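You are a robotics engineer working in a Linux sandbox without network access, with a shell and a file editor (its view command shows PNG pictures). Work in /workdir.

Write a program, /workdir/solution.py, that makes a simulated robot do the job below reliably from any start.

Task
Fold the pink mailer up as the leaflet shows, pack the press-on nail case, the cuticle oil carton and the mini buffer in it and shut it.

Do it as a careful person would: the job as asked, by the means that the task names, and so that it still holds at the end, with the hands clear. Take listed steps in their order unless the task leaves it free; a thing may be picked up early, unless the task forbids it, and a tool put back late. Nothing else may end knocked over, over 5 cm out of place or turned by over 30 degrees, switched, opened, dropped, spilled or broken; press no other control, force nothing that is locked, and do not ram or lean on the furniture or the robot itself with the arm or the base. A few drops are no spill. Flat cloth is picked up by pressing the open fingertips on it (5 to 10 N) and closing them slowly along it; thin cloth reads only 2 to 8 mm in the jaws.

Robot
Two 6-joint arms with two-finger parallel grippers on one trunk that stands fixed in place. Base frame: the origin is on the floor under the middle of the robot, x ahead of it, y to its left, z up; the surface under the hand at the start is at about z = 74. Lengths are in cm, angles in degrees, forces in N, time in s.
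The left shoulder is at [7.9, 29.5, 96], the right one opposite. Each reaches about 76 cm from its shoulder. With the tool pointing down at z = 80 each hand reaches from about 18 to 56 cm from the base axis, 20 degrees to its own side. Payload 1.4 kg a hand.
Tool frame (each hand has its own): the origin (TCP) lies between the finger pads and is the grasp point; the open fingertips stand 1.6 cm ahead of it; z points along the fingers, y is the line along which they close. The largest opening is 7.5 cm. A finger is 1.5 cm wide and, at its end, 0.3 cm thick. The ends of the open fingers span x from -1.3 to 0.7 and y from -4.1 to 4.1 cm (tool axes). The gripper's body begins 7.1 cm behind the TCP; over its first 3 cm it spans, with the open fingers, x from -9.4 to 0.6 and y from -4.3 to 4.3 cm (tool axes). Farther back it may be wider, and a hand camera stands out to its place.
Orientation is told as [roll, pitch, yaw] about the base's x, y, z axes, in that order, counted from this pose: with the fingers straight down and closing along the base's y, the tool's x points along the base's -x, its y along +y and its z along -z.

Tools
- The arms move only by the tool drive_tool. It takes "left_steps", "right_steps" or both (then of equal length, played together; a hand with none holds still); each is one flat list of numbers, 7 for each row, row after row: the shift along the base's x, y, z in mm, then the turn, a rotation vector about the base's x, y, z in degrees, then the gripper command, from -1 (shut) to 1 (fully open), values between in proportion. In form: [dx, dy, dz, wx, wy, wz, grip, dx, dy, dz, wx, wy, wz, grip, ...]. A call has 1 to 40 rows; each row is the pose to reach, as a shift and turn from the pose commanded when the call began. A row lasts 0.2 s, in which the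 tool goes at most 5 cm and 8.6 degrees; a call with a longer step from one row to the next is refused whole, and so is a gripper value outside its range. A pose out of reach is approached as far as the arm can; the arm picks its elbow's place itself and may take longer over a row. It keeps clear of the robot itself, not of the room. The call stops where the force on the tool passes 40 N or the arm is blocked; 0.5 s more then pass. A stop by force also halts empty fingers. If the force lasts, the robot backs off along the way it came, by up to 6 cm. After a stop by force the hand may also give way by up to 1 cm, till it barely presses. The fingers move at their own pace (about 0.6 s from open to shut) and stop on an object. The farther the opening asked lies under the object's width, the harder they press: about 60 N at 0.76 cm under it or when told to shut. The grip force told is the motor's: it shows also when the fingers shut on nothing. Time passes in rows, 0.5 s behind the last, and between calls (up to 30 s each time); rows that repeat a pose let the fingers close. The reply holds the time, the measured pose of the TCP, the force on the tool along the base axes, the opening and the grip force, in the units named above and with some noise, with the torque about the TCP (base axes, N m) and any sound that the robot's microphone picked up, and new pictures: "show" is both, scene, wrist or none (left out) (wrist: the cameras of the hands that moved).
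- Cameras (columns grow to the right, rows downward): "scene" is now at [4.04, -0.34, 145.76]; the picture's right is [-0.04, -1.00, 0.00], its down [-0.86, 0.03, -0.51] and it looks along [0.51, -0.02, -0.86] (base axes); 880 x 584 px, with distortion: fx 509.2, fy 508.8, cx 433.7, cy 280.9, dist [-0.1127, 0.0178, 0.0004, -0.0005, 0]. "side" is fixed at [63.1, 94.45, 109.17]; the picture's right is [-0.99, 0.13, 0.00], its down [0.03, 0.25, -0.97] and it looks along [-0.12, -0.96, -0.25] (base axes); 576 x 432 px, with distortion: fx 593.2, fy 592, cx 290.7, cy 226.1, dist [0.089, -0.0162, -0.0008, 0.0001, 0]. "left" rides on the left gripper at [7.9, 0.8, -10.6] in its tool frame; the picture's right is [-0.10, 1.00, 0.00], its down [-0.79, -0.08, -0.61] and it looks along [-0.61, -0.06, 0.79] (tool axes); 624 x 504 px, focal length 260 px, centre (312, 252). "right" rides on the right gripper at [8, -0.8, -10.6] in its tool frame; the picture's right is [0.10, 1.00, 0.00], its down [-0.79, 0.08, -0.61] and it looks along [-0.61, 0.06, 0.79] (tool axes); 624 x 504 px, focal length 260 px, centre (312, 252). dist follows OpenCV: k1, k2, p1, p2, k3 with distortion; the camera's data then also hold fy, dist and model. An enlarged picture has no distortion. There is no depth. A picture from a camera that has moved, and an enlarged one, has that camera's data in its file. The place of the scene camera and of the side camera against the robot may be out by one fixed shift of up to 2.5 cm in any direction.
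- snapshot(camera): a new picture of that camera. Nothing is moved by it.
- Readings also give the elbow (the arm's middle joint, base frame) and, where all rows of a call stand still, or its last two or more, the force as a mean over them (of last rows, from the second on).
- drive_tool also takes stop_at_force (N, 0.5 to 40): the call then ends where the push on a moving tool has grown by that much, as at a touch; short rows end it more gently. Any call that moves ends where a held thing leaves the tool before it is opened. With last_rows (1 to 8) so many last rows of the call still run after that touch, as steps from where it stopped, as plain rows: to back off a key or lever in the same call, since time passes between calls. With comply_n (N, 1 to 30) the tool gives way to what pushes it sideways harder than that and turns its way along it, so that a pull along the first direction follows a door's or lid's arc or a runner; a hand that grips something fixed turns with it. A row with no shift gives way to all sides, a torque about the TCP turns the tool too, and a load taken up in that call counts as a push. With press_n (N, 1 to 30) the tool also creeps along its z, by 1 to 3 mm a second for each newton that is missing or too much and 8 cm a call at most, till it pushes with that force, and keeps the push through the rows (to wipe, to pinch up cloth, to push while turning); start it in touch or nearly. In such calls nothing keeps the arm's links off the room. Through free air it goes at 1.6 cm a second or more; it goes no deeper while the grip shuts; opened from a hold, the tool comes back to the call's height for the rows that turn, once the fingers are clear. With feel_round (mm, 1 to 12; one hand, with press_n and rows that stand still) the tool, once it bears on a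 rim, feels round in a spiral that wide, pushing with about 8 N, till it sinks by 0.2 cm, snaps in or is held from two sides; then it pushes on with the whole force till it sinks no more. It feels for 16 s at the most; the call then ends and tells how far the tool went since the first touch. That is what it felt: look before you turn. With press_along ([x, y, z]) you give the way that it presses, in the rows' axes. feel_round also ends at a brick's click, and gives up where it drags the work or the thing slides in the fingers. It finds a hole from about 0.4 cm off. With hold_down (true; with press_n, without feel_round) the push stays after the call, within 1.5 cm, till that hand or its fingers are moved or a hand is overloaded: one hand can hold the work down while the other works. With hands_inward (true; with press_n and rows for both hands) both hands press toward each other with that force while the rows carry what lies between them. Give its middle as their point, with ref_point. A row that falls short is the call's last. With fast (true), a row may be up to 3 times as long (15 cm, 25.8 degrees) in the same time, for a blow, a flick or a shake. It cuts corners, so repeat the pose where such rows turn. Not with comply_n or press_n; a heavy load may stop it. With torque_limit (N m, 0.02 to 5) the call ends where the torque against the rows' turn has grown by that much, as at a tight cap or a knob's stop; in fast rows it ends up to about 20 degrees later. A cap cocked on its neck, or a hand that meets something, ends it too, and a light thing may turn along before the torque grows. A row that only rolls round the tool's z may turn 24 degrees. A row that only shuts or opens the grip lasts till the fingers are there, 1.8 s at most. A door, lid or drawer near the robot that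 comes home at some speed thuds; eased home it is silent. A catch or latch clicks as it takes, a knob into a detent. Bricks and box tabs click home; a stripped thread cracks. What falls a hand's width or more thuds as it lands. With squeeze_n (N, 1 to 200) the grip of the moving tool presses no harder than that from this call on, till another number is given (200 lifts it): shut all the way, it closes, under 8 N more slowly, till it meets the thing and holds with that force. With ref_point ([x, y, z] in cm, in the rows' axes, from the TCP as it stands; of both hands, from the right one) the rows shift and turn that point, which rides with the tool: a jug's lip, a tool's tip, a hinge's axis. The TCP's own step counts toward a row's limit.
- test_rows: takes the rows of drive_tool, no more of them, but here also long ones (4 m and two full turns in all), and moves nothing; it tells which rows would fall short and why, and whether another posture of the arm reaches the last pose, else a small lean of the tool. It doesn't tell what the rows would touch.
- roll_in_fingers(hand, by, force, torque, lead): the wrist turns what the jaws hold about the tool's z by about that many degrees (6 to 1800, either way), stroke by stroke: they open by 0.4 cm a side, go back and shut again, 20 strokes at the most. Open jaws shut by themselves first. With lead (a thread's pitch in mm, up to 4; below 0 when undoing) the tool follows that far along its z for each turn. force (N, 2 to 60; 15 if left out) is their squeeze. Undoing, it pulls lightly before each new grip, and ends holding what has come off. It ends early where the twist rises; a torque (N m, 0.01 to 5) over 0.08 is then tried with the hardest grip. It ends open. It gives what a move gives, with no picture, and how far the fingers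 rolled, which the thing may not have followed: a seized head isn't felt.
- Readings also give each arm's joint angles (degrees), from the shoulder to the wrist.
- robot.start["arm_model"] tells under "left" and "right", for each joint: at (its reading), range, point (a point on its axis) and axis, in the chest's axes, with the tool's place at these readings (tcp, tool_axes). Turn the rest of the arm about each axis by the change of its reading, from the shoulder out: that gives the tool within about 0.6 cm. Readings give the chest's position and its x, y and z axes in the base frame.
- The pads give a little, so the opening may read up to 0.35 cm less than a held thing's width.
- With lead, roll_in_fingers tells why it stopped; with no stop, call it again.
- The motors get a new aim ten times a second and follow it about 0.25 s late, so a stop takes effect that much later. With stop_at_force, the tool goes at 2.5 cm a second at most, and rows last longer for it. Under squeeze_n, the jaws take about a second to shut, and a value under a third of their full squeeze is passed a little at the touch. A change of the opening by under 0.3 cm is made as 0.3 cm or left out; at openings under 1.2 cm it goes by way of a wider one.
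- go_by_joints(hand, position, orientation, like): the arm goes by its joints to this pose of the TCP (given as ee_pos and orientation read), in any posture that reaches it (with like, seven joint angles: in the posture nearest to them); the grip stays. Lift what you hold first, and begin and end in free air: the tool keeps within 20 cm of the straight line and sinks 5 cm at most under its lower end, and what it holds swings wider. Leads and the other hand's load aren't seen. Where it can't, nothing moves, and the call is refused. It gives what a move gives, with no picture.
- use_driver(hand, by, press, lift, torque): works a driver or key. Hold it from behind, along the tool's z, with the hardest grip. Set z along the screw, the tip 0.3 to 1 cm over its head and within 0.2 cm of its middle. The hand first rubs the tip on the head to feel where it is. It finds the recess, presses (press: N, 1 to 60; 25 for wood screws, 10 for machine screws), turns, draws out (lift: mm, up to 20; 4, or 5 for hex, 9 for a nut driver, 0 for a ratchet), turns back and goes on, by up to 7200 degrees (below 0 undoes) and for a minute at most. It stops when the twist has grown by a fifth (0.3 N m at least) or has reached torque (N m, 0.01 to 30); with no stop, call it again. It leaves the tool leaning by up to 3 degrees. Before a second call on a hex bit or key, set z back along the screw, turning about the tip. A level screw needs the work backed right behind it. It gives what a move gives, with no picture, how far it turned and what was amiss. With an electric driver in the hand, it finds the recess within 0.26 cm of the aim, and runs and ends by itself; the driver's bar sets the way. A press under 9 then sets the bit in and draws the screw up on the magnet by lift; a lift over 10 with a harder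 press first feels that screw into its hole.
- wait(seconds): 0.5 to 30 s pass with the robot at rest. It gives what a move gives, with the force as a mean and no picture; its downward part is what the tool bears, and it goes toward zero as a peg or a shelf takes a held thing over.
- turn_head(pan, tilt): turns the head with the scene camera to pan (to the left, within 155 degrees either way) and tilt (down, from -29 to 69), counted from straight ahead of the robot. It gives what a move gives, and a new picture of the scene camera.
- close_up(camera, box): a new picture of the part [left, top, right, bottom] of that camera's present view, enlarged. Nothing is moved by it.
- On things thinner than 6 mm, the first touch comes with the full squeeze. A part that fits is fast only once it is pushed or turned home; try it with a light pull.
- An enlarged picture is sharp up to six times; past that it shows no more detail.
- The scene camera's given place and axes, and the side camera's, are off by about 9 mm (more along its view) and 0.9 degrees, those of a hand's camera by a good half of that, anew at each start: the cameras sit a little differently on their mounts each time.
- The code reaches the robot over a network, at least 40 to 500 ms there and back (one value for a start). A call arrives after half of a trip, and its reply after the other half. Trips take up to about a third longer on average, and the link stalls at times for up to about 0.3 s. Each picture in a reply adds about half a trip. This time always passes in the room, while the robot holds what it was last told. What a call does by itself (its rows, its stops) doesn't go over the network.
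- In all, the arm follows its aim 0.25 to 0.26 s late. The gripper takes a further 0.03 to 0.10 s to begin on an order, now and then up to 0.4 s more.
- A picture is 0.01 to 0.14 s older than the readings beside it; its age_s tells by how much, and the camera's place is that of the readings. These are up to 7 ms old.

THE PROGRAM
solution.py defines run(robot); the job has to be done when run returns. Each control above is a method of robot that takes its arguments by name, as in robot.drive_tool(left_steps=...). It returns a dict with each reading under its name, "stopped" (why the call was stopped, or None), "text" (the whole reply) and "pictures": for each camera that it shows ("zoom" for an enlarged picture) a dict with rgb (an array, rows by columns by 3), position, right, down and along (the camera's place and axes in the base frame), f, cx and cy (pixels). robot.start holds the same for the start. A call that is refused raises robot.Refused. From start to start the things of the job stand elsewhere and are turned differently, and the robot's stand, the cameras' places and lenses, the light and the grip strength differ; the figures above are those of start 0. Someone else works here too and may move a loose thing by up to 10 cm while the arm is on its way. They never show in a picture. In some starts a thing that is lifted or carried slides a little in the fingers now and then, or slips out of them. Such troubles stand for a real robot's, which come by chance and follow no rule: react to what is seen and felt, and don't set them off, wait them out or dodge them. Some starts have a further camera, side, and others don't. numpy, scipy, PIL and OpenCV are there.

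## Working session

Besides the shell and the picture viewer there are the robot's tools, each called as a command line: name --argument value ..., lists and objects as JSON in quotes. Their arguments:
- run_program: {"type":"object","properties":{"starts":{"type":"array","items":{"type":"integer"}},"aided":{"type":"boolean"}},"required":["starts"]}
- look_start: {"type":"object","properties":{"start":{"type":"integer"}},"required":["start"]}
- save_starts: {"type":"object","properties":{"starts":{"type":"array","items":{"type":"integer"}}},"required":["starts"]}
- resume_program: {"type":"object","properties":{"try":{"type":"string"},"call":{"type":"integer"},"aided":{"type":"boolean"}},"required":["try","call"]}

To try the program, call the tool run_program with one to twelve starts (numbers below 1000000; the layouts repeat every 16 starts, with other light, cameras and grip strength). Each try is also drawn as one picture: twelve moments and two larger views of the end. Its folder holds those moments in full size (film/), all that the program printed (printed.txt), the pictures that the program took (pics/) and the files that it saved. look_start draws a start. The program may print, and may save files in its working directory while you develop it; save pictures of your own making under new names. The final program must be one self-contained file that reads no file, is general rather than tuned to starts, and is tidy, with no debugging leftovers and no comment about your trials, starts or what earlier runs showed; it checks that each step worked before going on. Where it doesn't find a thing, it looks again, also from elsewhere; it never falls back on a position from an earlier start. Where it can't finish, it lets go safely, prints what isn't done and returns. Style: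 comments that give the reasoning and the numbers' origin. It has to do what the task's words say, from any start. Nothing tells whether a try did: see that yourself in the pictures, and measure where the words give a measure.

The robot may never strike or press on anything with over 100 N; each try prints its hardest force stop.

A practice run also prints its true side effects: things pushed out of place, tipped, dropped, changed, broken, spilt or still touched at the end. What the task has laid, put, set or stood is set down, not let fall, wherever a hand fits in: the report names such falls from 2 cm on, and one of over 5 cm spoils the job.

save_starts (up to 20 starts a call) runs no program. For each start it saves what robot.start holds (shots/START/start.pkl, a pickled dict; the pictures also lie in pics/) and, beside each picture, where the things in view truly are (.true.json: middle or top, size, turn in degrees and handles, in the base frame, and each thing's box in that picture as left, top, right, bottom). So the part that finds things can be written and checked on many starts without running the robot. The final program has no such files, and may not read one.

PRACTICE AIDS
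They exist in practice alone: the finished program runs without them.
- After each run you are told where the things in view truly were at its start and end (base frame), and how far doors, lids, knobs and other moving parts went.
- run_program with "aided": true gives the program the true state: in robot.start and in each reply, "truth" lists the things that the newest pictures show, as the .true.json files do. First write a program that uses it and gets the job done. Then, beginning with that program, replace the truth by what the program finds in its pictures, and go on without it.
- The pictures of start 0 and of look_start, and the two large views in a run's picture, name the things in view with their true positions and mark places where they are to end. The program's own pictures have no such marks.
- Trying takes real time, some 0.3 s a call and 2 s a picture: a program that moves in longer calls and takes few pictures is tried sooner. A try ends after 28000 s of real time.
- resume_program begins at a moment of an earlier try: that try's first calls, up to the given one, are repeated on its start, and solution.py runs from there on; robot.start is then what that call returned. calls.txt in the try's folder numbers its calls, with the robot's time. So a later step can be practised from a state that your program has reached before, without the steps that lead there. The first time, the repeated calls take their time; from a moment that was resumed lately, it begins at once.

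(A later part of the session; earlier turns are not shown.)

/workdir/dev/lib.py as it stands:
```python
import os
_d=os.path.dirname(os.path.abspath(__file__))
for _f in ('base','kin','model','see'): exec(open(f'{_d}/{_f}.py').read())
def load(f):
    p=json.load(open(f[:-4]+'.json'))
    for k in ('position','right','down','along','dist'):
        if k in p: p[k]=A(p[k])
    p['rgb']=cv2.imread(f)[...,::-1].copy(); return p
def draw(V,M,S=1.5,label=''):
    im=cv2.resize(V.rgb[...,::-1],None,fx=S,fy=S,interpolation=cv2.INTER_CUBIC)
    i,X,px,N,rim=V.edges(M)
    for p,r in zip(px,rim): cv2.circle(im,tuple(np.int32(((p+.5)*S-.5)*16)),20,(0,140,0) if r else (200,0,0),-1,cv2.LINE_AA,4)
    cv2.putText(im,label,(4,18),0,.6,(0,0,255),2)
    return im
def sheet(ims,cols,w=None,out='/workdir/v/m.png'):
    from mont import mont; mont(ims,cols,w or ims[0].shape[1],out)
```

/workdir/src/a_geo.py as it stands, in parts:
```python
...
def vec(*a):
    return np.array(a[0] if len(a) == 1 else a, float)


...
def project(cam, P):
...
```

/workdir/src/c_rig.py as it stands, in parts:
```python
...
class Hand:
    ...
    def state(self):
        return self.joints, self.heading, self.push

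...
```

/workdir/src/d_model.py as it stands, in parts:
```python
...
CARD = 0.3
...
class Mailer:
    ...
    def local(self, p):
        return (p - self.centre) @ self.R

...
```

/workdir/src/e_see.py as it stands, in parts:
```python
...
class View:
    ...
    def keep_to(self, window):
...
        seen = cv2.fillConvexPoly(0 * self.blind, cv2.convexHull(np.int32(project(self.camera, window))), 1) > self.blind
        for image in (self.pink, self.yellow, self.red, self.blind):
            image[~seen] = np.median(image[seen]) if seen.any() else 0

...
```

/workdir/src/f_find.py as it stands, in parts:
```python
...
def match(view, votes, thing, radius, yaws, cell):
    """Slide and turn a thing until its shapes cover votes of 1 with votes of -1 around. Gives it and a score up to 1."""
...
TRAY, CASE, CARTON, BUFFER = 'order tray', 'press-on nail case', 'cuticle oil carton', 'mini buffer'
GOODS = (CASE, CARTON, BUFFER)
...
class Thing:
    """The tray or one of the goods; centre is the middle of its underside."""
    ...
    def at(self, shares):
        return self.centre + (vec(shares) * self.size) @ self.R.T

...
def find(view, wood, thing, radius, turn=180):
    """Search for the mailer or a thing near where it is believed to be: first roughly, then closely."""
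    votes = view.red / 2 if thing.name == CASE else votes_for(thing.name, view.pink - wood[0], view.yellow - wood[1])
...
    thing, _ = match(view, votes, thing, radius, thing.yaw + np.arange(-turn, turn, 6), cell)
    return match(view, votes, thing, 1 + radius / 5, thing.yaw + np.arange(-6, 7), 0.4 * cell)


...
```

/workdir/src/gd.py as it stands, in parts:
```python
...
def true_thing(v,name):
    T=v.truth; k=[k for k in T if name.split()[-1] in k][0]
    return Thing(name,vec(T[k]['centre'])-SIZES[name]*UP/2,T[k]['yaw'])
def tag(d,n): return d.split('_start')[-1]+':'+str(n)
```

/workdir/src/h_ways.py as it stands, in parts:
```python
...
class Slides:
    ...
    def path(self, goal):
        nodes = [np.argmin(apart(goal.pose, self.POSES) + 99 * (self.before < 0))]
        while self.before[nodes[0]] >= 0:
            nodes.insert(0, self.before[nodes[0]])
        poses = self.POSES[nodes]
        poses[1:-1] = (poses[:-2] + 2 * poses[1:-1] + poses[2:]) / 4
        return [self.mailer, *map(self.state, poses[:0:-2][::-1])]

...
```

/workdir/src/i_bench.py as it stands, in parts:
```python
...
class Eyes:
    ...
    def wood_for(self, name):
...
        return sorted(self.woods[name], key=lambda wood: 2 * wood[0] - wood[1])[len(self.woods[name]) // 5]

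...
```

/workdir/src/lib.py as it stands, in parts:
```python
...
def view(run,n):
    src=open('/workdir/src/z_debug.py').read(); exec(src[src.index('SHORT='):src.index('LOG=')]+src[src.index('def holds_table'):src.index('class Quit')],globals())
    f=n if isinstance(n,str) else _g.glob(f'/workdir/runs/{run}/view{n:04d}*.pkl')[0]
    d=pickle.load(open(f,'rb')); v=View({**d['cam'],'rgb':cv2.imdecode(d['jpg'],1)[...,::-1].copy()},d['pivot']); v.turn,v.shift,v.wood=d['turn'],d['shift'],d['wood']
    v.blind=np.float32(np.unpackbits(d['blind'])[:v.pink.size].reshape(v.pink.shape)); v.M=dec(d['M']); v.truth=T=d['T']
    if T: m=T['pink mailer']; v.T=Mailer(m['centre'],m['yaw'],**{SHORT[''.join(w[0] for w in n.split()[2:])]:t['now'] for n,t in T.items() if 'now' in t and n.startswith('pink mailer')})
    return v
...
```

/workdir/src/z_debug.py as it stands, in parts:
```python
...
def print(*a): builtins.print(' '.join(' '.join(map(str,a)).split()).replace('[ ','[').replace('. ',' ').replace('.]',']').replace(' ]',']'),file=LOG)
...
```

View /workdir/v/m.png

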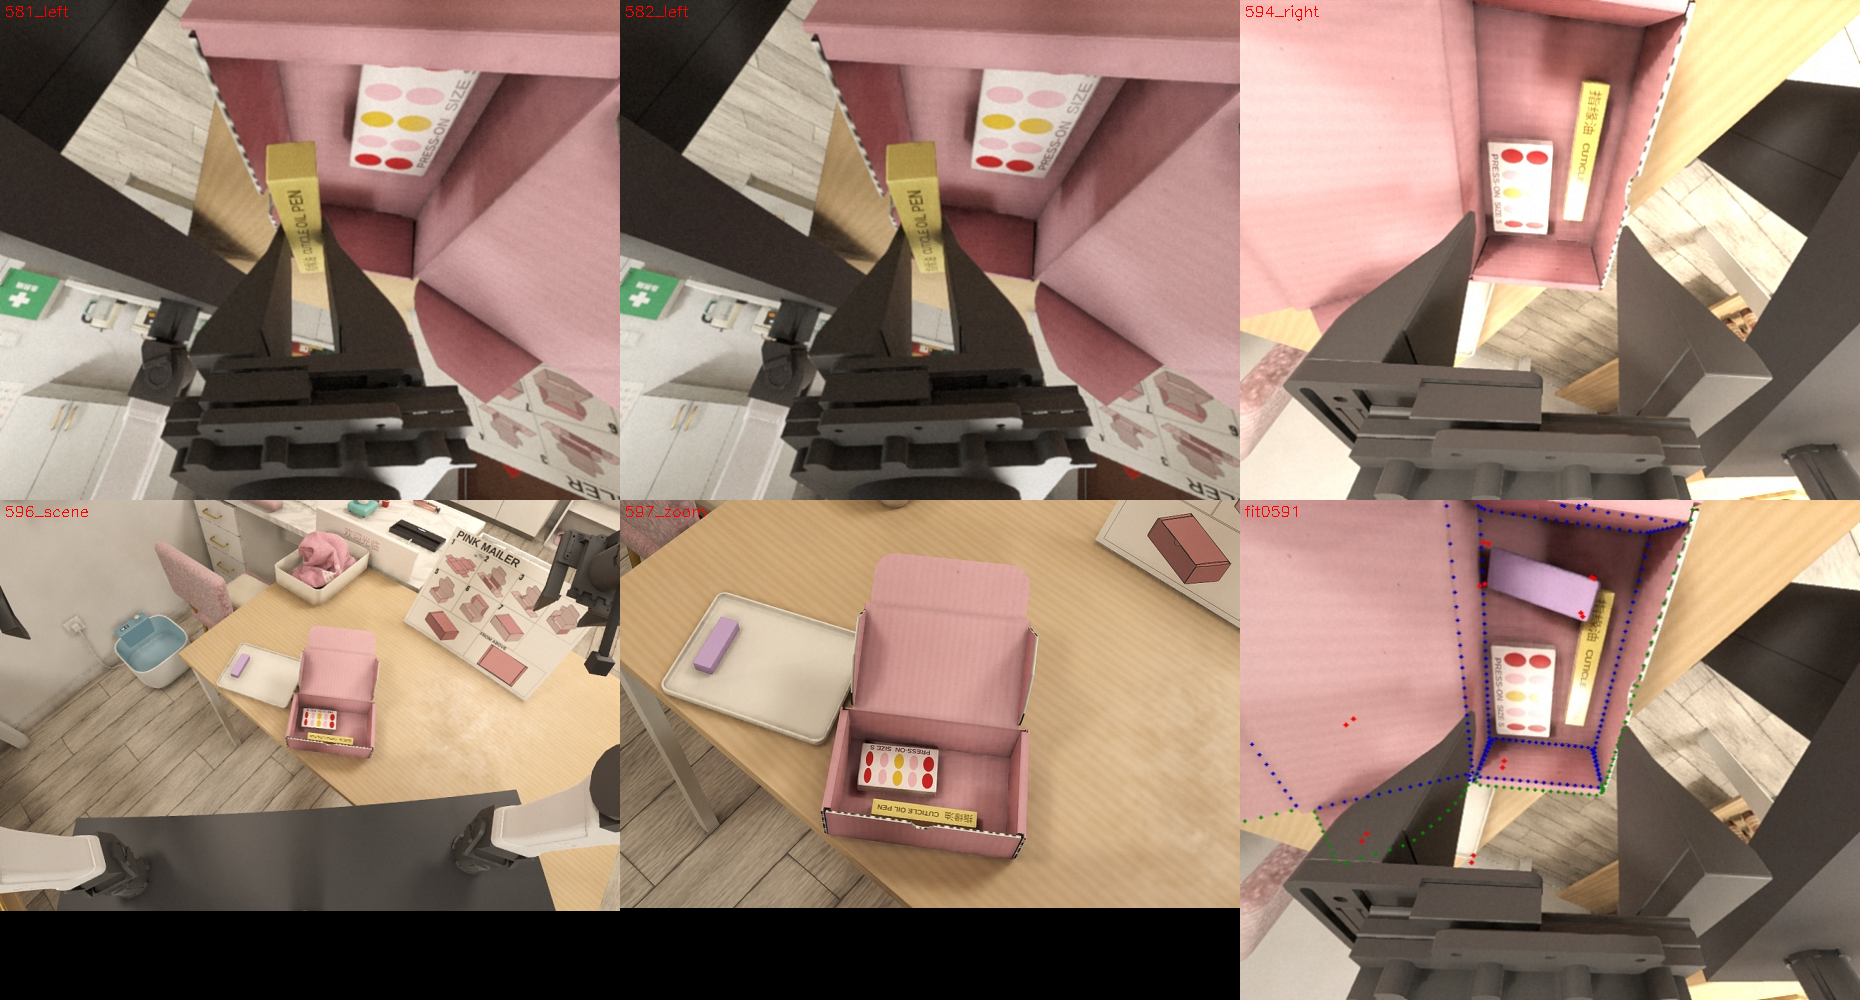

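```bash
cd /workdir/src; cat f_find.py; cat gd.py; sed -n 1,110p e_see.py
```

```text
# ---------------------------------------------------------------- finding things on the table

class Map:
    """A level square seen from above; rows run along x and columns along y."""

    def __init__(self, middle, half, cell):
        self.middle, self.cell, self.n = middle, cell, int(half / cell)

    def points(self):
        k = np.arange(-self.n, self.n + 1) * self.cell
        return self.middle + np.stack(np.broadcast_arrays(k[:, None], k, 0), -1)

    def of(self, view, image):
        """What an image holds at each cell; 0 where that is out of sight."""
        P, cam = self.points(), view.camera
        px = np.where((unit(P - cam['position']) @ cam['along'])[..., None] > 0.5, project(cam, P), -9)
        return cv2.remap(np.float32(image * (1 - view.blind)), np.float32(px), None, cv2.INTER_LINEAR)

    def cells(self, P):
        return ((P - self.middle) / self.cell + self.n)[..., :2]

    def read(self, image, P):
        return image[tuple(np.moveaxis(np.clip(np.rint(self.cells(P)), 0, 2 * self.n).astype(int), -1, 0))]

    def shadow(self, view, shapes):
        """The cells that convex shapes hide from a camera."""
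        eye, mask = view.camera['position'], np.zeros((2 * self.n + 1,) * 2, np.uint8)
        for P in shapes:
            cells = self.cells(eye + (P - eye) * (self.middle[2] - eye[2]) / (P[:, 2:] - eye[2]))
            cv2.fillConvexPoly(mask, cv2.convexHull(np.int32(16 * cells[:, ::-1])), 1, shift=4)
        return mask


def disc(radius):
    return cv2.getStructuringElement(cv2.MORPH_ELLIPSE, (2 * radius + 1,) * 2)


def match(view, votes, thing, radius, yaws, cell):
    """Slide and turn a thing until its shapes cover votes of 1 with votes of -1 around. Gives it and a score up to 1."""
    middle = np.r_[thing.centre[:2], np.median(np.concatenate(thing.shapes())[:, 2])]
    size = 1.3 * norm(np.concatenate(thing.shapes()) - middle).max() + 6 * cell
    small, large, best = Map(middle, size, cell), Map(middle, size + radius, cell), (-np.inf, thing)
    ground = large.of(view, np.clip(votes, -1, 1))
    if thing.name == CASE:
        # Glare on its glossy lid pales the colours, so they count by how far they stand out from those around.
        ground -= cv2.GaussianBlur(ground, (0, 0), 0.7 / cell)
        ground /= np.sqrt(cv2.GaussianBlur(ground ** 2, (0, 0), 0.7 / cell)) + 0.01
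    # Where glare or a finger leaves several places equally good, the nearest wins.
    strayed = 0.03 * (norm(large.points() - middle)[small.n:-small.n, small.n:-small.n] / radius) ** 2
    for yaw in yaws:
        inside = small.shadow(view, thing.moved(thing.centre, yaw).shapes())
        ring = cv2.dilate(inside, disc(3)) - inside
        kernel = cv2.GaussianBlur(np.float32(inside / max(inside.sum(), 1) - ring / max(ring.sum(), 1)) / 2, (0, 0), 0.7)
        _, score, _, at = cv2.minMaxLoc(cv2.matchTemplate(ground, kernel, cv2.TM_CCORR) - strayed)
        if score > best[0]:
            best = score, thing.moved(middle[:2] + (vec(at[::-1]) - large.n + small.n) * cell, yaw)
    return best[::-1]


def wood_colour(view):
    """Pinkness and yellowness of the table, the most yellow large thing before the robot. Other colours count from these."""
    pink, yellow, seen = (Map(vec(52, 0, TABLE), 33, 1).of(view, image) for image in (view.pink, view.yellow, 1))
    order = np.argsort((2 * pink - yellow)[seen > .99])
    return [np.median(image[seen > .99][order[len(order) // 20:len(order) // 3]]) for image in (pink, yellow)]


TRAY, CASE, CARTON, BUFFER = 'order tray', 'press-on nail case', 'cuticle oil carton', 'mini buffer'
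GOODS = (CASE, CARTON, BUFFER)
SIZES = {TRAY: vec(16, 21, 1.2), CASE: vec(8.5, 5.2, 1.6), CARTON: vec(11, 1.8, 1.7), BUFFER: vec(7.5, 2.4, 1.6)}
TRAY_FLOOR = 0.4
# The case is as white as the tray, so it is found by the red and yellow nails on its label: middle and half width of each.
NAILS = [(a, b, width) for a, width in ((-3.25, .54), (0, .47), (3.25, .35)) for b in (1.42, -0.64)]


def votes_for(name, pink, yellow):
    """Above 0 where the colour, counted from the table's, is a thing's. Each limit lies half way to the nearest other colour."""
    if name == TRAY:
        return np.minimum(np.maximum(2 * pink - yellow - .2, -pink - .1), 2 * (.17 - pink)) / .1
    if name == CARTON:
        return np.minimum(-pink - .11, .45 - yellow) / .06
    if name == BUFFER:
        return np.minimum(pink - .2, -yellow - .29) / .07
    return np.minimum(pink - .14, .6 - pink) / .04


class Thing:
    """The tray or one of the goods; centre is the middle of its underside."""

    def __init__(self, name, centre, yaw):
        self.name, self.size, self.centre, self.yaw, self.R = name, SIZES[name], centre, yaw, rot(UP, yaw)

    def moved(self, centre, yaw):
        return Thing(self.name, np.r_[centre, self.centre[len(centre):]], yaw)

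    def at(self, shares):
        return self.centre + (vec(shares) * self.size) @ self.R.T

    def corners(self):
        return self.at(list(product((-.5, .5), (-.5, .5), (0, 1))))

    def shapes(self):
        if self.name != CASE:
            return [self.corners()]
        k = np.arange(0, 360, 30)
        return [self.at(np.stack([a + width * cos(k), b + 0.88 * sin(k), self.size[2] + 0 * k], 1) / self.size) for a, b, width in NAILS]

    def underside(self):
        return self.at(list(product(np.linspace(-.5, .5, 7), np.linspace(-.5, .5, 7 if self.name == TRAY else 2), (0,))))

    def gap(self, X):
        return box_gap((X - self.centre) @ self.R, self.size * (-.5, -.5, -9), self.size * (.5, .5, 1))


def find(view, wood, thing, radius, turn=180):
    """Search for the mailer or a thing near where it is believed to be: first roughly, then closely."""
    votes = view.red / 2 if thing.name == CASE else votes_for(thing.name, view.pink - wood[0], view.yellow - wood[1])
    cell = 0.25 if thing.name in GOODS else 0.8
    thing, _ = match(view, votes, thing, radius, thing.yaw + np.arange(-turn, turn, 6), cell)
    return match(view, votes, thing, 1 + radius / 5, thing.yaw + np.arange(-6, 7), 0.4 * cell)


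class Table:
    """The table's edge and its free part. One picture tells no height, so all behind that part counts as 30 cm tall."""

    def __init__(self, view, wood, mailer, tray):
        self.map = Map(vec(55, -5, TABLE), 65, 0.5)
        pink, yellow, light = (self.map.of(view, cv2.GaussianBlur(image, (0, 0), 1.2)) for image in (view.pink, view.yellow, view.light))
        seen, grey = self.map.of(view, 1) > .99, 2 * (pink - wood[0]) - (yellow - wood[1])
        # Glare and shade change the wood's colour gradually; the floor and all that stands on the table begin with a step.
        step = sum(k * cv2.morphologyEx(image, cv2.MORPH_GRADIENT, disc(1)) for k, image in ((1.5, yellow), (1, light)))
        even = seen & (step < 0.075 + 1.5 * np.median(step[seen & (grey < .06)]))
        n, patches = cv2.connectedComponents(cv2.erode(np.uint8(even), disc(2)))
        wooden = cv2.dilate(np.uint8(np.isin(patches, [k for k in range(1, n) if np.percentile(grey[patches == k], 25) < 0.15])), disc(3))
        work = cv2.dilate(self.map.shadow(view, mailer.shapes() + tray.shapes()), disc(1))
        # An edge of the table is a line that has nearly all the wood on one side and runs along it for 18 cm.
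        border, cells = self.outline(wooden | work)[:, 0, ::-1], np.moveaxis(np.indices(seen.shape), 0, -1)
        in_sight = cv2.erode(np.uint8(seen & (work == 0)), disc(4))[tuple(border.T)]
        self.inside = np.full(seen.shape, 30.0)
        for normal in arm_plane(np.arange(0, 360, 0.5))[0][:, :2]:
            offset = np.percentile(border @ normal, 98)
            if in_sight[abs(offset - border @ normal) < 1.5].sum() * self.map.cell > 18:
                self.inside = np.minimum(self.inside, (offset + 1 - cells @ normal) * self.map.cell)
        glare = seen & (grey < np.where(light > np.percentile(light[wooden > 0], 15), 0.32, 0.1)) & (self.inside > 0)
        free = cv2.fillPoly(0 * work, [self.outline(wooden | work | glare)], 1)
        behind = cv2.morphologyEx((np.maximum.accumulate(free) - free) * seen, cv2.MORPH_OPEN, disc(8))
        self.free = self.map.cell * np.subtract(*(cv2.distanceTransform(m, cv2.DIST_L2, 5).clip(0, 999) for m in (1 - behind, behind)))

    @staticmethod
    def outline(mask):
        mask = cv2.morphologyEx(cv2.morphologyEx(mask, cv2.MORPH_CLOSE, disc(3)), cv2.MORPH_OPEN, disc(3))
        return max(cv2.findContours(mask, cv2.RETR_EXTERNAL, cv2.CHAIN_APPROX_NONE)[0], key=cv2.contourArea)

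    def gap(self, X):
        """Beyond the edge a finger would find nothing to stand on, so that is out of bounds too."""
        height = X[..., 2] - TABLE
        return np.minimum(np.maximum(self.map.read(self.free, X), height - 30), np.maximum(self.map.read(self.inside, X), 3 * height - 2))


from lib import *
import re, glob as _g
from multiprocessing import Pool
W=pickle.load(open('/workdir/woods.pkl','rb'))
def wood_at(d,n,h,q=5):
    A=sorted([a for k,a in W[d].items() if k[-1]==h and int(k[:4])<=n],key=lambda w:2*w[0]-w[1]); return A[len(A)//q] if q else A[0]
def cases():
    for d in W:
        name=plan=None
        for l in open(d+'/log.txt'):
            m=re.match(r'== \d+ pack the (.*?) \(',l)
            if m: name=m[1]
            m=re.match(r'\d+ PLAN (\w+)',l)
            if m: plan=m[1]
            m=re.match(r'(\d+) (look_at|in_hand|look_in|goods)',l)
            if m:
                n=int(m[1])
                if m[2]=='goods':
                    for k in range(n,n-14,-1):
                        f=f'{d}/view{k:04d}h.pkl'
                        if os.path.exists(f):
                            c=pickle.load(open(f,'rb'))['cam']
                            if 'dist' in c and np.any(c['dist']) and abs(c['along'][1])<.08 and c['along'][2]<-.8: yield d,k,'h','head',None; break
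                else:
                    for h in 'lr':
                        if os.path.exists(f'{d}/view{n:04d}{h}.pkl'): yield d,n,h,m[2],TRAY if plan=='press_on' else name
def true_thing(v,name):
    T=v.truth; k=[k for k in T if name.split()[-1] in k][0]
    return Thing(name,vec(T[k]['centre'])-SIZES[name]*UP/2,T[k]['yaw'])
def tag(d,n): return d.split('_start')[-1]+':'+str(n)
# ---------------------------------------------------------------- seeing the mailer

def edge_samples(pitch=0.7):
    """Points along the blank's cut edges and creases: panel's number, place, direction, and the way that a cut faces."""
    rows = []
    for k, (name, (parent, crease, out, outline)) in enumerate(PANELS.items()):
        for a, b in zip(vec(outline), np.roll(outline, -1, 0)):
            def along(point, way):
                return abs((a - point) @ way) + abs((b - point) @ way) < 0.02
            if not any(child[0] == name and along(*child[1:3]) for child in PANELS.values()):
                n, facing = max(1, round(norm(b - a) / pitch)), unit(b - a)[::-1] * (-1, 1)
                facing *= 0 if parent and along(crease, out) else np.sign((a - np.mean(outline, 0)) @ facing)
                rows += [(k, *(a + (b - a) * (i + .5) / n), *unit(b - a), *facing) for i in range(n)]
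    return vec(rows)


def carried_by(name):
    return {name}.union(*[carried_by(child) for child, panel in PANELS.items() if panel[0] == name])


SAMPLES = edge_samples()
MOVES_WITH = {name: np.isin(SAMPLES[:, 0], [list(PANELS).index(n) for n in carried_by(name)]) for name in PANELS}


def card_depth(mailer, eye, X):
    """Where the rays from the eye through X first meet card, as a share of the way to X (inf: nowhere)."""
    first = np.full(len(X), np.inf)
    for name, (N, offset) in SIDES.items():
        R, t = mailer.frame(name)
        start, rays = (eye - t) @ R, (X - eye) @ R
        k = (np.sign(start[2]) * CARD / 2 - start[2]) / (rays[:, 2] + 1e-9)
        hit = (k > 0) & ((start[:2] + k[:, None] * rays[:, :2]) @ N > offset).all(1)
        first = np.where(hit, np.minimum(first, k), first)
    return first


def colours(rgb, blur=0.9):
    """Pinkness, yellowness and lightness. As logarithms they change by a mere constant with light and colour cast."""
    r, g, b = np.moveaxis(np.log(cv2.GaussianBlur(rgb.astype(np.float32), (0, 0), blur) + 12), -1, 0)
    return r + b - 2 * g, r - b, (r + g + b) / 3


# The model's edges as a camera sees them: number of the sample, place, pixel, normal in the picture (off the card),
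# whether it is on the outline, how wide its cut face looks in cm, and its share where several lie on one spot.
Edges = namedtuple('Edges', 'i X px N rim cut share')


class View:
    """A picture made ready for fitting. turn (about the pivot) and shift put its camera's place right."""

    def __init__(self, picture, pivot=None, balls=()):
        self.given, self.rgb = picture, picture['rgb']
        self.pivot = picture['position'] if pivot is None else pivot
        self.turn, self.shift = np.eye(3), np.zeros(3)
        self.pink, self.yellow, self.light = colours(self.rgb)
        self.red, self.blind = (self.pink + self.yellow) / 2, np.zeros_like(self.pink)
        ring = np.outer(cos(np.arange(0, 360, 30)), picture['right']) + np.outer(sin(np.arange(0, 360, 30)), picture['down'])
        for X, r in balls:
            ray = X - picture['position']
            if ray @ picture['along'] > max(0.45 * norm(ray), r):
                cv2.fillConvexPoly(self.blind, np.int32(project(picture, X + 1.15 * r * ring)), 1)

    @property
    def camera(self):
        return {**self.given, 'position': self.pivot + self.turn @ (self.given['position'] - self.pivot) + self.shift,
                **{k: self.turn @ self.given[k] for k in ('right', 'down', 'along')}}

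    def scale(self, X):
        """Pixels to the centimetre."""
        cam = self.camera
        return cam['f'] / np.median((X - cam['position']) @ cam['along'])

    def keep_to(self, window):
        """Paint over all that is not seen through a window, in the colour that prevails there."""
        seen = cv2.fillConvexPoly(0 * self.blind, cv2.convexHull(np.int32(project(self.camera, window))), 1) > self.blind
        for image in (self.pink, self.yellow, self.red, self.blind):
            image[~seen] = np.median(image[seen]) if seen.any() else 0

    def edges(self, mailer):
        cam = self.camera
        eye, (X, T, out) = cam['position'], np.zeros((3, len(SAMPLES), 3))
        for k, name in enumerate(PANELS):
            (R, t), i = mailer.frame(name), SAMPLES[:, 0] == k
            X[i] = t + SAMPLES[i, 1:3] @ R[:, :2].T + R[:, 2] * np.sign((eye - t) @ R[:, 2]) * CARD / 2
            T[i], out[i] = SAMPLES[i, 3:5] @ R[:, :2].T, SAMPLES[i, 5:7] @ R[:, :2].T
        px = project(cam, X)
        i = np.flatnonzero((unit(X - eye) @ cam['along'] > 0.45) & (px > 4).all(1) & (px + 5 < self.pink.shape[::-1]).all(1))
        X, T, px, cut = X[i], T[i], px[i], CARD * dot(out[i], unit(eye - X[i])).clip(0)
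        side = unit(np.cross(X - eye, T))
        here, one, other = card_depth(mailer, eye, np.r_[X, X + side * .45, X - side * .45]).reshape(3, -1)
        seen = (here > 1 - 0.35 / norm(X - eye)) & (np.isfinite(np.minimum(one, other)) | (cut > 0.2))
        side *= np.where(np.isinf(one) == np.isinf(other), np.sign(dot(side, out[i]) + 1e-9), np.where(np.isinf(one), 1, -1))[:, None]
        N = unit((project(cam, X + T * .1) - px)[:, ::-1] * (-1, 1))
        N *= np.sign(dot(project(cam, X + side * .1) - px, N))[:, None]
        rays = unit(X - eye)[seen]
        crowd = np.maximum(1 - np.sqrt(np.abs(2 - 2 * rays @ rays.T)) * norm(X - eye)[seen] / 0.5, 0).sum(0)
        return Edges(*(a[seen] for a in (i, X, px, N, np.isinf(one) != np.isinf(other), cut)), 1 / crowd)

    def evidence(self, edges, reach):
        """How much like each edge the picture looks (0 to 1; nan: hidden) up to reach cm beside it, and the pixels to a step."""
        scale, (px, N, cut) = self.scale(edges.X), (a[:, None] for a in (edges.px, edges.N, edges.cut))
        step = max(0.6, 0.06 * scale)
        n, k = int(reach * scale / step) + 1, round(max(0.27 * scale, 3) / step)
        offsets = np.arange(-n - k, n + k + 1)[:, None] * step

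        def profile(image, by=0.0, slides=(-.7, 0, .7), border=cv2.BORDER_REPLICATE):
            lines = [px + N * (offsets + by) + N[..., ::-1] * (-s * k * step, s * k * step) for s in slides]
            return np.mean([cv2.remap(image, np.float32(m), None, cv2.INTER_LINEAR, borderMode=border, borderValue=1) for m in lines], 0)

        def change(values, by):
```

```bash
cd /workdir/src; cat lib.py; cat > t.py <<'E'
from gd import *
v=view('137_start70',591); M=v.M
print(v.wood, M.pose)
v.keep_to(vec([M.at(u, w, 6.3) for u, w in product((-9, 9), (-5.7, 5.7))]))
for d in (0,.15):
  v.pink-=d
  th,s=find(v,v.wood,Thing(BUFFER,M.at(0,0,CARD),0),9,90); print(d,M.local(th.centre),th.yaw-M.yaw,s)
for nm,(x,y) in dict(buf=(305,80),floor=(300,130),wall=(240,100),floor2=(370,40)).items():
  print(nm,v.pink[y,x]+.15-v.wood[0],v.yellow[y,x]-v.wood[1],v.rgb[y,x])
E
python3 t.py
```

```text
import glob as _g, json, os, sys, time, pickle
for _f in sorted(_g.glob('/workdir/src/[a-p]_*.py')): exec(compile(open(_f).read(), _f, 'exec'))
np.set_printoptions(precision=2, suppress=True, linewidth=200)
def load(f):
    p=json.load(open(f[:-4]+'.json'))
    for k in ('position','right','down','along','dist'):
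        if k in p: p[k]=vec(p[k])
    p['rgb']=cv2.imread(f)[...,::-1].copy(); return p
def sheet(ims,cols,w=None,out='/workdir/v/m.png'):
    sys.path.append('/workdir/dev'); from mont import mont; mont(ims,cols,w or ims[0].shape[1],out)
def why(S,M,way,top=3,hands=HANDS):
    steps=list(way.steps(M,way.turn,way.spot))
    for h in hands:
        rows=[]
        for i in range(len(way.turn)):
            c={}
            for k,st in enumerate(steps):
                X,r,m=body(h,st.p[i],st.R[i],st.jaws); q=ik(h,st.p[i],st.R[i])[0]; lim=np.minimum(q-RANGES[:,0],RANGES[:,1]-q)
                d={('J%d'%(lim.argmin()+1) if lim.min()<=m+1e-6 else 'reach'):((m-3)/5,'')}
                off=np.maximum(CHEST[0]-X,X-CHEST[1])
                G={'chest':norm(np.maximum(off,0))+np.minimum(off.max(-1),0),'table':X[:,2]-TABLE+way.allowance('table')}
                G.update({'thing%d'%n:t.gap(X) for n,t in enumerate([S.table,*S.things.values()])})
                G.update({n:(st.mailer.gap(n,X)+way.allowance(n)-r)*WORTH+r for n in PANELS if st.mailer.outline(n)[:,2].max()>TABLE+.5})
                for n,g in G.items(): b=(g-r).argmin(); d[n]=((g-r)[b],str(BALLS[b,:3].round()).replace('. ',' ') if b<len(BALLS) else 'arm')
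                for n,(v,b) in d.items():
                    if n not in c or v<c[n][0]: c[n]=(v,k,b)
            w=sorted(c.items(),key=lambda e:e[1][0])[:3]; rows.append((w[0][1][0],i,w))
        for v,i,w in sorted(rows,key=lambda e:-e[0])[:top]:
            R=M.R.T@steps[1].R[i]; print('  ',h[0],i,'z',R[:,2].round(1),'x',R[:,0].round(1),way.spot[i],*[f'{n} {a:.1f}@{k}{b}' for n,(a,k,b) in w])
def top(p,z=74):
    X,Y=np.meshgrid(np.arange(105,10,-1/2),np.arange(62,-72,-1/2),indexing='ij')
    m=project(p,np.stack([X,Y,0*X+z],-1).reshape(-1,3)).reshape(*X.shape,2)
    return lambda im:cv2.remap(im,np.float32(m),None,1)
def shot(s,cam='scene',run=102): return load(sorted(_g.glob(f'/workdir/runs/{run}_start{s}/pics/*{cam}.png'))[-1])
def truth(s): return {t['name']:t for t in json.load(open(f'/workdir/shots/{s}/pics/000_scene.true.json'))['things']}
SET=(0,1,2,3,4,5,6,7,8,11,12,14)
def headview(p):
    v=View(p); cv2.fillPoly(v.blind,[np.int32(project(p,vec([(18,y,85.4) for y in range(-45,46,5)]+[(0,45,85.4),(0,-45,85.4)])))],1); return v
def survey(s):
    v=headview(shot(s)); w=v.wood=wood_colour(v); M,q=find(v,w,Mailer((45,-5),0),40); M,f=fit(v,M,turn=.6,shift=1.5,place=9,yaw=9)
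    tray,qt=find(v,w,Thing(TRAY,vec(55,5,TABLE),0),40,90); return v,M,tray,Table(v,w,M,tray),(q,f,qt)

def state(run,n):
    import zlib,base64
    src=open('/workdir/src/z_debug.py').read(); exec(src[src.index('def holds_table'):src.index('class Quit')],globals())
    st=pickle.loads(zlib.decompress(base64.b64decode(pickle.load(open(f'/workdir/runs/{run}/state.pkl','rb'))[n])))
    j=Job.__new__(Job); j.__dict__.update(dec(st['job'])); return j
def view(run,n):
    src=open('/workdir/src/z_debug.py').read(); exec(src[src.index('SHORT='):src.index('LOG=')]+src[src.index('def holds_table'):src.index('class Quit')],globals())
    f=n if isinstance(n,str) else _g.glob(f'/workdir/runs/{run}/view{n:04d}*.pkl')[0]
    d=pickle.load(open(f,'rb')); v=View({**d['cam'],'rgb':cv2.imdecode(d['jpg'],1)[...,::-1].copy()},d['pivot']); v.turn,v.shift,v.wood=d['turn'],d['shift'],d['wood']
    v.blind=np.float32(np.unpackbits(d['blind'])[:v.pink.size].reshape(v.pink.shape)); v.M=dec(d['M']); v.truth=T=d['T']
    if T: m=T['pink mailer']; v.T=Mailer(m['centre'],m['yaw'],**{SHORT[''.join(w[0] for w in n.split()[2:])]:t['now'] for n,t in T.items() if 'now' in t and n.startswith('pink mailer')})
    return v
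def draw(v,M):
    im=v.rgb[...,::-1].copy(); im[v.blind>0]=im[v.blind>0]*.7; i,X,px,N,rim,*_=v.edges(M)
    for p,r in zip(px,rim): cv2.circle(im,tuple(np.int32(p*16)),20,(0,140,0) if r else (200,0,0),-1,cv2.LINE_AA,4)
    return im
def tabim(v,tab):
    im=np.uint8(np.dstack([tab.map.of(v,v.rgb[...,k]) for k in (2,1,0)])); im[tab.free<0,2]=255; im[tab.inside<0]//=2; return im[::-1,::-1][20:215].copy()
_state=state
def state(run,n):
    j=_state(run,n); j.space.__dict__.setdefault('bias',{h:np.zeros(6) for h in HANDS}); j.space.__dict__.setdefault('cramped',[]); return j
[np.float32(-0.11452623), np.float32(0.44688493)] [  36.82   -9.31 -101.4 ]
0 [5.2  1.05 0.3 ] 80.39613136015532 0.8464286958441443
0.15 [5.2  1.05 0.3 ] 80.39613136015532 0.8464174305662817
buf 0.4607367 -0.39968854 [206 167 196]
floor 0.47269005 -0.0428136 [162 107 104]
wall 0.44675678 -0.098579705 [163 113 112]
floor2 0.5301451 0.036416233 [83 49 47]
```

```bash
cd /workdir/src; grep -n "wood" i_bench.py z_debug.py c_rig.py j_fold.py | cut -c1-220; cat > t.py <<'E'
from gd import *
j=state('137_start70',585)
print(j.wood, j.wood_for('right'), j.wood_for('left'))
for n in (548,576,591):
  v=view('137_start70',n); M=v.M
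  v.keep_to(vec([M.at(u, w, 6.3) for u, w in product((-9, 9), (-5.7, 5.7))]))
  v.pink-=.15
  th,s=find(v,j.wood_for('right'),Thing(BUFFER,M.at(0,0,CARD),0),9,90); print(M.local(th.centre),th.yaw-M.yaw,s)
print(np.array(j.woods['right']) if hasattr(j,'woods') else [k for k in j.__dict__])
E
python3 t.py
```

```text
i_bench.py:13:        self.mailer = self.tray_home = self.wood = self.gaze = self.head = None
i_bench.py:15:        self.woods = {name: [wood_colour(View(robot.start['pictures'][name]))] for name in HANDS}
i_bench.py:48:        self.woods[name].append(wood_colour(view))
i_bench.py:51:    def wood_for(self, name):
i_bench.py:52:        """Many of a hand's pictures show little of the table, so the colour is taken from the most wooden fifth of them."""
i_bench.py:53:        return sorted(self.woods[name], key=lambda wood: 2 * wood[0] - wood[1])[len(self.woods[name]) // 5]
i_bench.py:59:            self.wood = self.wood or wood_colour(view)
i_bench.py:61:                found, score = find(view, self.wood, thing, radius, turn)
i_bench.py:70:        found = [find(view, self.wood, state, 18, 48) for state in [mailer] + shapes]
i_bench.py:74:            state = mailer if base == mailer.angle['base'] else find(view, self.wood, self.mailer.but(base=base), 18, 48)[0]
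i_bench.py:102:        self.space.table, home = self.space.table or Table(view, self.wood, mailer, tray), self.tray_home or tray
i_bench.py:114:            seen = find(view, self.wood_for(name), self.mailer, 6, 12)[0]
z_debug.py:52:            s.woods={h:w if np.ndim(w)==2 else [w] for h,w in s.woods.items()}
z_debug.py:87:            M=enc(s.mailer),T=s.spy.T,wood=s.wood),open(f'view{s.spy.n:04d}{tag}.pkl','wb')); s.views[tag[0]=='h']=view; return view
[np.float32(-0.11452623), np.float32(0.44688493)] [np.float32(-0.21862508), np.float32(0.2685075)] [np.float32(-0.09978607), np.float32(0.41673672)]
[0.  0.  0.3] 127.33077922266813 7.012385339066896e-08
[ 4.68 -1.46  0.3 ] 71.32181292960058 0.022123898755835026
[ 2.54 -0.71  0.3 ] 168.39613136015532 0.00822296524610446
[[-0.23  0.28]
 [-0.14  0.4 ]
 [-0.11  0.43]
 [-0.25  0.28]
 [-0.2   0.21]
 [-0.21  0.24]
 [-0.22  0.27]
 [-0.25  0.29]
 [-0.2   0.22]
 [-0.23  0.24]
 [-0.2   0.31]
 [-0.25  0.29]
 [-0.2   0.22]
 [-0.16  0.24]
 [-0.13  0.43]
 [-0.16  0.36]
 [-0.11  0.42]
 [-0.12  0.45]
 [-0.09  0.36]
 [-0.13  0.21]
 [-0.17  0.32]
 [-0.14  0.38]
 [-0.11  0.36]
 [-0.12  0.36]
 [-0.06  0.31]
 [-0.06  0.32]]
```

```bash
cd /workdir/runs; for t in case carton buffer; do echo $t; grep -h "look_in $t" 13[0-7]_start*/log.txt | sed -E 's/.*true\[([^]]*)\](-?[0-9]+) (t[0-9]+).*/\1 \2 \3/' | tr '\n' '|'; echo; done; cat /workdir/src/i_bench.py | sed -n 1,135p
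```

```text
case
-3.2 1.3 0.3 1 t0|-2.8 1.7 0.3 -1 t0|-2.9 1.6 0.3 -1 t0|-3.3 1.5 0.3 -1 t0|-3.2 1.8 0.3 1 t0|-2.6 1.2 0.3 -1 t0|-3.6 1.4 0.3 0 t0|-2.5 1.5 0.3 0 t0|-3 1.6 0.3 0 t0|-2.4 1.6 0.3 -1 t0|-2.6 1.7 0.3 1 t0|-1.5 2 0.3 1 t0|-3.5 2 0.3 -3 t0|-2.9 1.5 0.3 1 t0|-5.8 16.2 0.4 58 t0|-2 1.7 0.3 -1 t0|-2.8 1.8 0.3 1 t0|-2.7 1.5 0.3 1 t0|-2.8 1.8 0.3 -1 t0|-3.3 1.4 0.3 -1 t0|-2.9 1.4 0.3 -1 t0|-3.1 1.9 0.3 0 t0|-3.3 1.7 0.3 0 t0|-3.2 1.5 0.3 -2 t0|-2.9 1.7 0.3 1 t0|-2.1 1.9 0.3 0 t0|-2.6 1.9 0.3 0 t0|-3 1.4 0.3 0 t0|-2.6 1.5 0.3 -1 t0|-3.8 1.3 0.3 0 t0|-1.7 2 0.3 0 t0|-2.1 2.1 0.3 0 t0|
carton
-0.5 -2.7 0.2 1 t0|-1.3 -3.2 0.2 -1 t0|-1.1 -2.7 0.2 -1 t0|0 -2.6 0.2 0 t0|-1.4 -2.8 0.2 2 t0|-1.5 -3.1 0.2 0 t0|-1.3 -2.4 0.3 2 t0|-0.9 -3 0.2 2 t0|-1.1 -3 0.2 0 t0|-1 -2.6 0.2 0 t0|-1.6 -2.7 0.2 -1 t0|-1.5 -2.6 0.2 0 t0|-1.6 -1.7 0.2 -2 t0|-1.1 -2.7 0.2 1 t0|2 -2.5 0.3 2 t0|-1.2 -2.6 0.2 -1 t0|-1.7 -2.7 0.2 -1 t0|-1.1 -2.8 0.3 0 t0|-2 -2.3 0.2 0 t0|-1.8 -2.7 0.2 -2 t0|-0.3 -2.4 0.2 -1 t0|-1.8 -2.7 0.2 0 t0|-1.7 -2.2 0.2 -1 t0|0.1 -2.8 0.2 0 t0|-1.3 -3 0.2 2 t0|-1.7 -2.7 0.2 0 t0|-0.6 -2.5 0.3 1 t0|-2 -2.9 0.2 -1 t0|-1.2 -3.1 0.3 0 t0|-2 -2.8 0.2 -1 t0|-1.5 -2.8 0.2 1 t0|-1.7 -2.5 0.2 -1 t0|
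buffer
6.2 0.4 0.7 88 t90|5 1.1 0.3 -89 t0|5.7 0.6 0.3 88 t0|5 1.2 1.2 83 t15|5.5 0.9 0.3 -89 t0|5.4 1.6 0.3 86 t0|5.4 0.7 0.3 89 t0|5.1 0.3 0.3 -89 t0|5.3 0.2 0.3 -90 t0|5.5 0.4 0.3 89 t0|5.4 1.2 0.3 -89 t0|5.6 0.9 0.3 88 t0|5 0.6 0.3 -88 t0|-16.9 25.6 0.4 58 t0|5.5 0.5 0.3 -90 t0|5.5 0.7 0.3 -90 t0|5.5 0.7 0.3 -90 t0|5.9 0.3 0.3 -89 t0|5.3 0.1 0.3 89 t0|5.4 1 0.3 -90 t0|5.5 1.6 0.3 89 t0|5.1 0.4 0.3 -89 t0|5.3 0.8 0.3 -89 t0|5.4 0.7 0.3 88 t0|5.5 1.1 0.3 -89 t0|5.4 0.2 0.3 -90 t0|5.4 0.6 0.3 -89 t0|5.3 0.2 0.3 -89 t0|5 0.6 0.3 -89 t0|5.4 0.2 0.3 -90 t0|
# ---------------------------------------------------------------- keeping track

GAZES = ((-3, 60), (-25, 62), (22, 58), (-3, 45))  # pan and tilt; the first shows all that the hands can reach
TIPPED = 21  # with its lid leaning back, the mailer may also come to rest on its tuck flap, rocked back this far


class Eyes:
    """The head's camera tells where things are. A hand's camera tells where that hand is among them."""

    def __init__(self, robot):
        self.rig, self.space = Rig(robot), Space()
        self.hands = self.rig.hands
        self.mailer = self.tray_home = self.wood = self.gaze = self.head = None
        self.head_turn, self.head_shift = np.eye(3), np.zeros(3)
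        self.woods = {name: [wood_colour(View(robot.start['pictures'][name]))] for name in HANDS}

    def balls(self, name, pad=0.0):
        hand = self.hands[name]
        X, r, _ = body(name, *hand.pose, hand.opening)
        return X, r + pad

    def head_view(self, around=None, gaze=None):
        """The whole scene in a direction, or a close-up around some points."""
        if around is None:
            picture = self.rig.picture('scene') if gaze == self.gaze else self.rig.call('turn_head', pan=gaze[0], tilt=gaze[1])['pictures']['scene']
        else:
            px, size = project(self.head, around), self.head['rgb'].shape[1::-1]
            box = *np.clip(px.min(0) - 30, 0, np.subtract(size, 60)), *np.clip(px.max(0) + 30, 60, size)
            picture = self.rig.call('close_up', camera='scene', box=[int(a) for a in box])['pictures']['zoom']
        view = View(picture, None, [ball for name in HANDS for ball in zip(*self.balls(name, 1.0))])
        view.turn, view.shift = self.head_turn, self.head_shift
        plate = [(CHEST[1][0] + 0.3, y, CHEST[1][2]) for y in range(-45, 46, 5)] + [(0, y, CHEST[1][2]) for y in (45, -45)]
        cv2.fillPoly(view.blind, [np.int32(project(view.camera, vec(plate)))], 1)
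        if around is None:
            self.gaze, self.head = gaze, view.camera
        return view

    def hand_view(self, name, load=()):
        hand, picture = self.hands[name], self.rig.picture(name)
        p, R = hand.raw
        if hand.opening > 6 and len(hand.mounts) < 7:
            hand.mounts += [d for d in [mount_error(picture, p, R, hand.opening)] if d is not None]
        place, turn = picture['position'] + R @ np.median(hand.mounts or [np.zeros(3)], 0), hand.pose[1] @ R.T
        picture = {**picture, 'position': hand.pose[0] + turn @ (place - p), **{k: turn @ picture[k] for k in ('right', 'down', 'along')}}
        own = list(zip(*self.balls(name, 0.45)))[:len(BALLS) - 4]
        own += [(hand.pose[0] + hand.pose[1] @ point + UP, 1.8) for point in load]
        view = View(picture, hand.pose[0], own + list(zip(*self.balls(OTHER[name], 1.3))))
        self.woods[name].append(wood_colour(view))
        return view

    def wood_for(self, name):
        """Many of a hand's pictures show little of the table, so the colour is taken from the most wooden fifth of them."""
        return sorted(self.woods[name], key=lambda wood: 2 * wood[0] - wood[1])[len(self.woods[name]) // 5]

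    def search(self, thing, view=None):
        """Find a thing near its last place or anywhere, turning the head if need be. Gives it and the view."""
        for gaze in GAZES:
            view = view or self.head_view(gaze=gaze)
            self.wood = self.wood or wood_colour(view)
            for radius, turn in ((13, 36), (42, 180)):
                found, score = find(view, self.wood, thing, radius, turn)
                if score > (0.35 if thing.name in GOODS else 0.45) + 0.2 * (turn < 180):
                    return found, view
            view = None
        raise Failed(f'the {thing.name} is not to be seen')

    def make_out(self, view, mailer, creases):
        """Fit the mailer closely. If it has another shape than was thought, the rough search may have put it wrong."""
        shapes = [with_angles(self.mailer, [(name, angle)]) for name, spread in creases.items() for angle in likely_angles(mailer, name, spread, 25)]
        found = [find(view, self.wood, state, 18, 48) for state in [mailer] + shapes]
        mailer = found[np.argmax([score + 0.04 * (k == 0) for k, (_, score) in enumerate(found)])][0]
        close, fits = self.head_view(mailer.rims()), []
        for base in (0, TIPPED):
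            state = mailer if base == mailer.angle['base'] else find(view, self.wood, self.mailer.but(base=base), 18, 48)[0]
            state = refine([close], fit(close, state, place=1, yaw=3, **doubts(state, 5, **creases))[0], 6, **creases)
            state, share = fit(close, state, place=0.3, yaw=1, reach=1, **doubts(state, 3))
            fits.append((agreement(close, state) - base / 3, share, state))
            if share > 0.8 or mailer.angle['back'] < 40:
                break
        _, share, mailer = max(fits, key=lambda result: result[0])
        if share < 0.55:
            raise Failed('the mailer does not look as it should')
        return mailer

    def take_stock(self, **creases):
        """Find mailer, tray and table afresh. The head's camera is put where, on average, it agrees with the hands."""
        fixes = np.vstack([hand.fixes for hand in self.hands.values()])
        offset = fixes.sum(0) / max(len(fixes), 1) * (1, 1, 0, 0, 0, 0)
        self.head_shift = self.head_shift - offset[:3]
        for hand in self.hands.values():
            hand.fixes, hand.shift = hand.fixes - offset, hand.shift - offset[:3]
        mailer, view = self.search(self.mailer or Mailer((45, -5), 0))
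        if self.mailer is None:
            # The flat blank's size and shape tell the camera's height and tilt.
            mailer = fit(view, mailer, turn=0.6, shift=1.5, place=9, yaw=9)[0]
            self.head_turn, self.head_shift = view.turn, view.shift
        else:
            mailer = self.make_out(view, mailer, creases)
        self.mailer, tray = mailer.settled(), self.space.things.get(TRAY)
        if not tray or self.hidden(self.mailer) < 0.25:
            self.space.things[TRAY] = tray = self.search(tray or Thing(TRAY, vec(55, 5, TABLE), 0), view)[0]
        self.space.table, home = self.space.table or Table(view, self.wood, mailer, tray), self.tray_home or tray
        self.space.table.map.middle -= offset[:3]
        self.tray_home = home.moved(home.centre - offset[:3], home.yaw)

    def hidden(self, mailer):
        """The share of the tray that the mailer hides from the head."""
        return (card_depth(mailer, self.head['position'], self.space.things[TRAY].underside()) < 1).mean()

    def register(self, name, view, **creases):
        """Fit a hand's view to the mailer. If that takes more than a hand is ever off, the mailer has been moved."""
        def guesses():
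            yield np.eye(3), ZERO, 1
            seen = find(view, self.wood_for(name), self.mailer, 6, 12)[0]
            turn = rot(UP, self.mailer.yaw - seen.yaw)
            yield turn, self.mailer.centre - view.pivot - turn @ (seen.centre - view.pivot), 1
            for shift in (ZERO, *1.5 * arm_plane(np.arange(0, 360, 90))[0]):
                yield np.eye(3), shift, 1.4
        fits, hand = [], self.hands[name]
        for view.turn, view.shift, doubt in guesses():
            mailer, found = fit(view, self.mailer, turn=2.5 * doubt, shift=0.7 * doubt, reach=2.5 * doubt, **doubts(self.mailer, 2.5, **creases))
            fits.append((agreement(view, mailer), found, mailer, view.turn, view.shift))
            view.turn, view.shift = np.eye(3), ZERO
            if found > (0.8 if len(hand.fixes) else 0.9):
                break
        _, found, mailer, view.turn, view.shift = max(fits, key=lambda result: result[0])
        off = norm(view.shift + [hand.shift, hand.pose[0] - hand.raw[0]]).min()
        if found < 0.5 or off > (3.5 if len(hand.fixes) > 4 else 5.5):
            raise Failed(f'the {name} hand does not see the mailer where it was')
        return mailer

    def put_right(self, name, view):
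        self.hands[name].put_right(view.shift, view.turn)
        self.space.bias[name] = self.hands[name].bias
```

```bash
cd /workdir/src; cat > t.py <<'E'
from gd import *
def lookins():
    for d in sorted(_g.glob('/workdir/runs/1[23][0-9]_start*')):
        if not os.path.exists(d+'/log.txt'): continue
        name=None
        for l in open(d+'/log.txt'):
            m=re.match(r'== \d+ pack the (.*?) \(?\d',l)
            if m: name=m[1]
            m=re.match(r'(\d+) PLAN look_in \S+ (\w)',l)
            if m:
                for k in range(int(m[1])+1,int(m[1])+7):
                    if os.path.exists(f'{d}/view{k:04d}{m[2]}.pkl'): yield d,k,m[2],name; break
def one(c):
    d,n,h,name=c
    try:
        v=view(None,f'{d}/view{n:04d}{h}.pkl'); M=v.M
        if not v.truth: return
        W_=vec([M.at(u, w, 6.3) for u, w in product((-9, 9), (-5.7, 5.7))])
        seen = cv2.fillConvexPoly(0 * v.blind, cv2.convexHull(np.int32(project(v.camera, W_))), 1) > v.blind
        ref=[np.median(im[seen]) for im in (v.pink,v.yellow)]
        out={'card':(np.percentile(v.pink[seen],90)-ref[0],np.percentile(v.yellow[seen],90)-ref[1],*ref)}
        for nm in GOODS:
            t=true_thing(v,nm); 
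            loc=v.T.local(t.centre)
            if abs(loc[0])>9 or abs(loc[1])>6: continue
            t=Thing(nm,M.at(*loc),t.yaw-v.T.yaw+M.yaw)
            P=t.at([(a,b,1) for a in np.linspace(-.35,.35,15) for b in (-.15,0,.15)]); px=np.int32(project(v.camera,P)).clip(0,(623,503))
            out[nm]=[np.median(im[px[:,1],px[:,0]])-r for im,r in zip((v.pink,v.yellow),ref)]
        return tag(d,n),out
    except Exception as e: return None
if __name__=='__main__':
    C=list(lookins()); print(len(C))
    R=[r for r in Pool(2).map(one,C) if r]
    for k in ('card',*GOODS):
        A=vec([o[k] for _,o in R if k in o]); print(k,len(A)); print(np.percentile(A,(0,3,10,50,90,97,100),axis=0).T)
E
time python3 t.py
```

```text
Traceback (most recent call last):
  File "/workdir/src/t.py", line 32, in <module>
    C=list(lookins()); print(len(C))
  File "/workdir/src/t.py", line 3, in lookins
    for d in sorted(_g.glob('/workdir/runs/1[23][0-9]_start*')):
                    ^^
NameError: name '_g' is not defined

real	0m0.644s
user	0m0.651s
sys	0m0.061s
```

```bash
cd /workdir/src; sed -i '1a import glob as _g' t.py; time python3 t.py
```

```text
126
card 126
[[0.07 0.07 0.08 0.1  0.13 0.17 0.21]
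 [0.09 0.09 0.1  0.13 0.16 0.17 0.21]
 [0.3  0.34 0.35 0.38 0.4  0.41 0.42]
 [0.14 0.16 0.22 0.31 0.38 0.4  0.41]]
press-on nail case 121
[[-0.39 -0.38 -0.37 -0.32 -0.28 -0.26 -0.25]
 [-0.39 -0.33 -0.3  -0.2  -0.14 -0.13 -0.09]]
cuticle oil carton 84
[[-0.82 -0.72 -0.69 -0.57 -0.45 -0.44 -0.43]
 [-0.25 -0.2  -0.16  0.01  0.2   0.25  0.29]]
mini buffer 43
[[-0.01 -0.    0.    0.04  0.08  0.1   0.1 ]
 [-0.37 -0.37 -0.36 -0.35 -0.33 -0.32 -0.32]]
real	0m2.122s
user	0m1.874s
sys	0m0.548s
```

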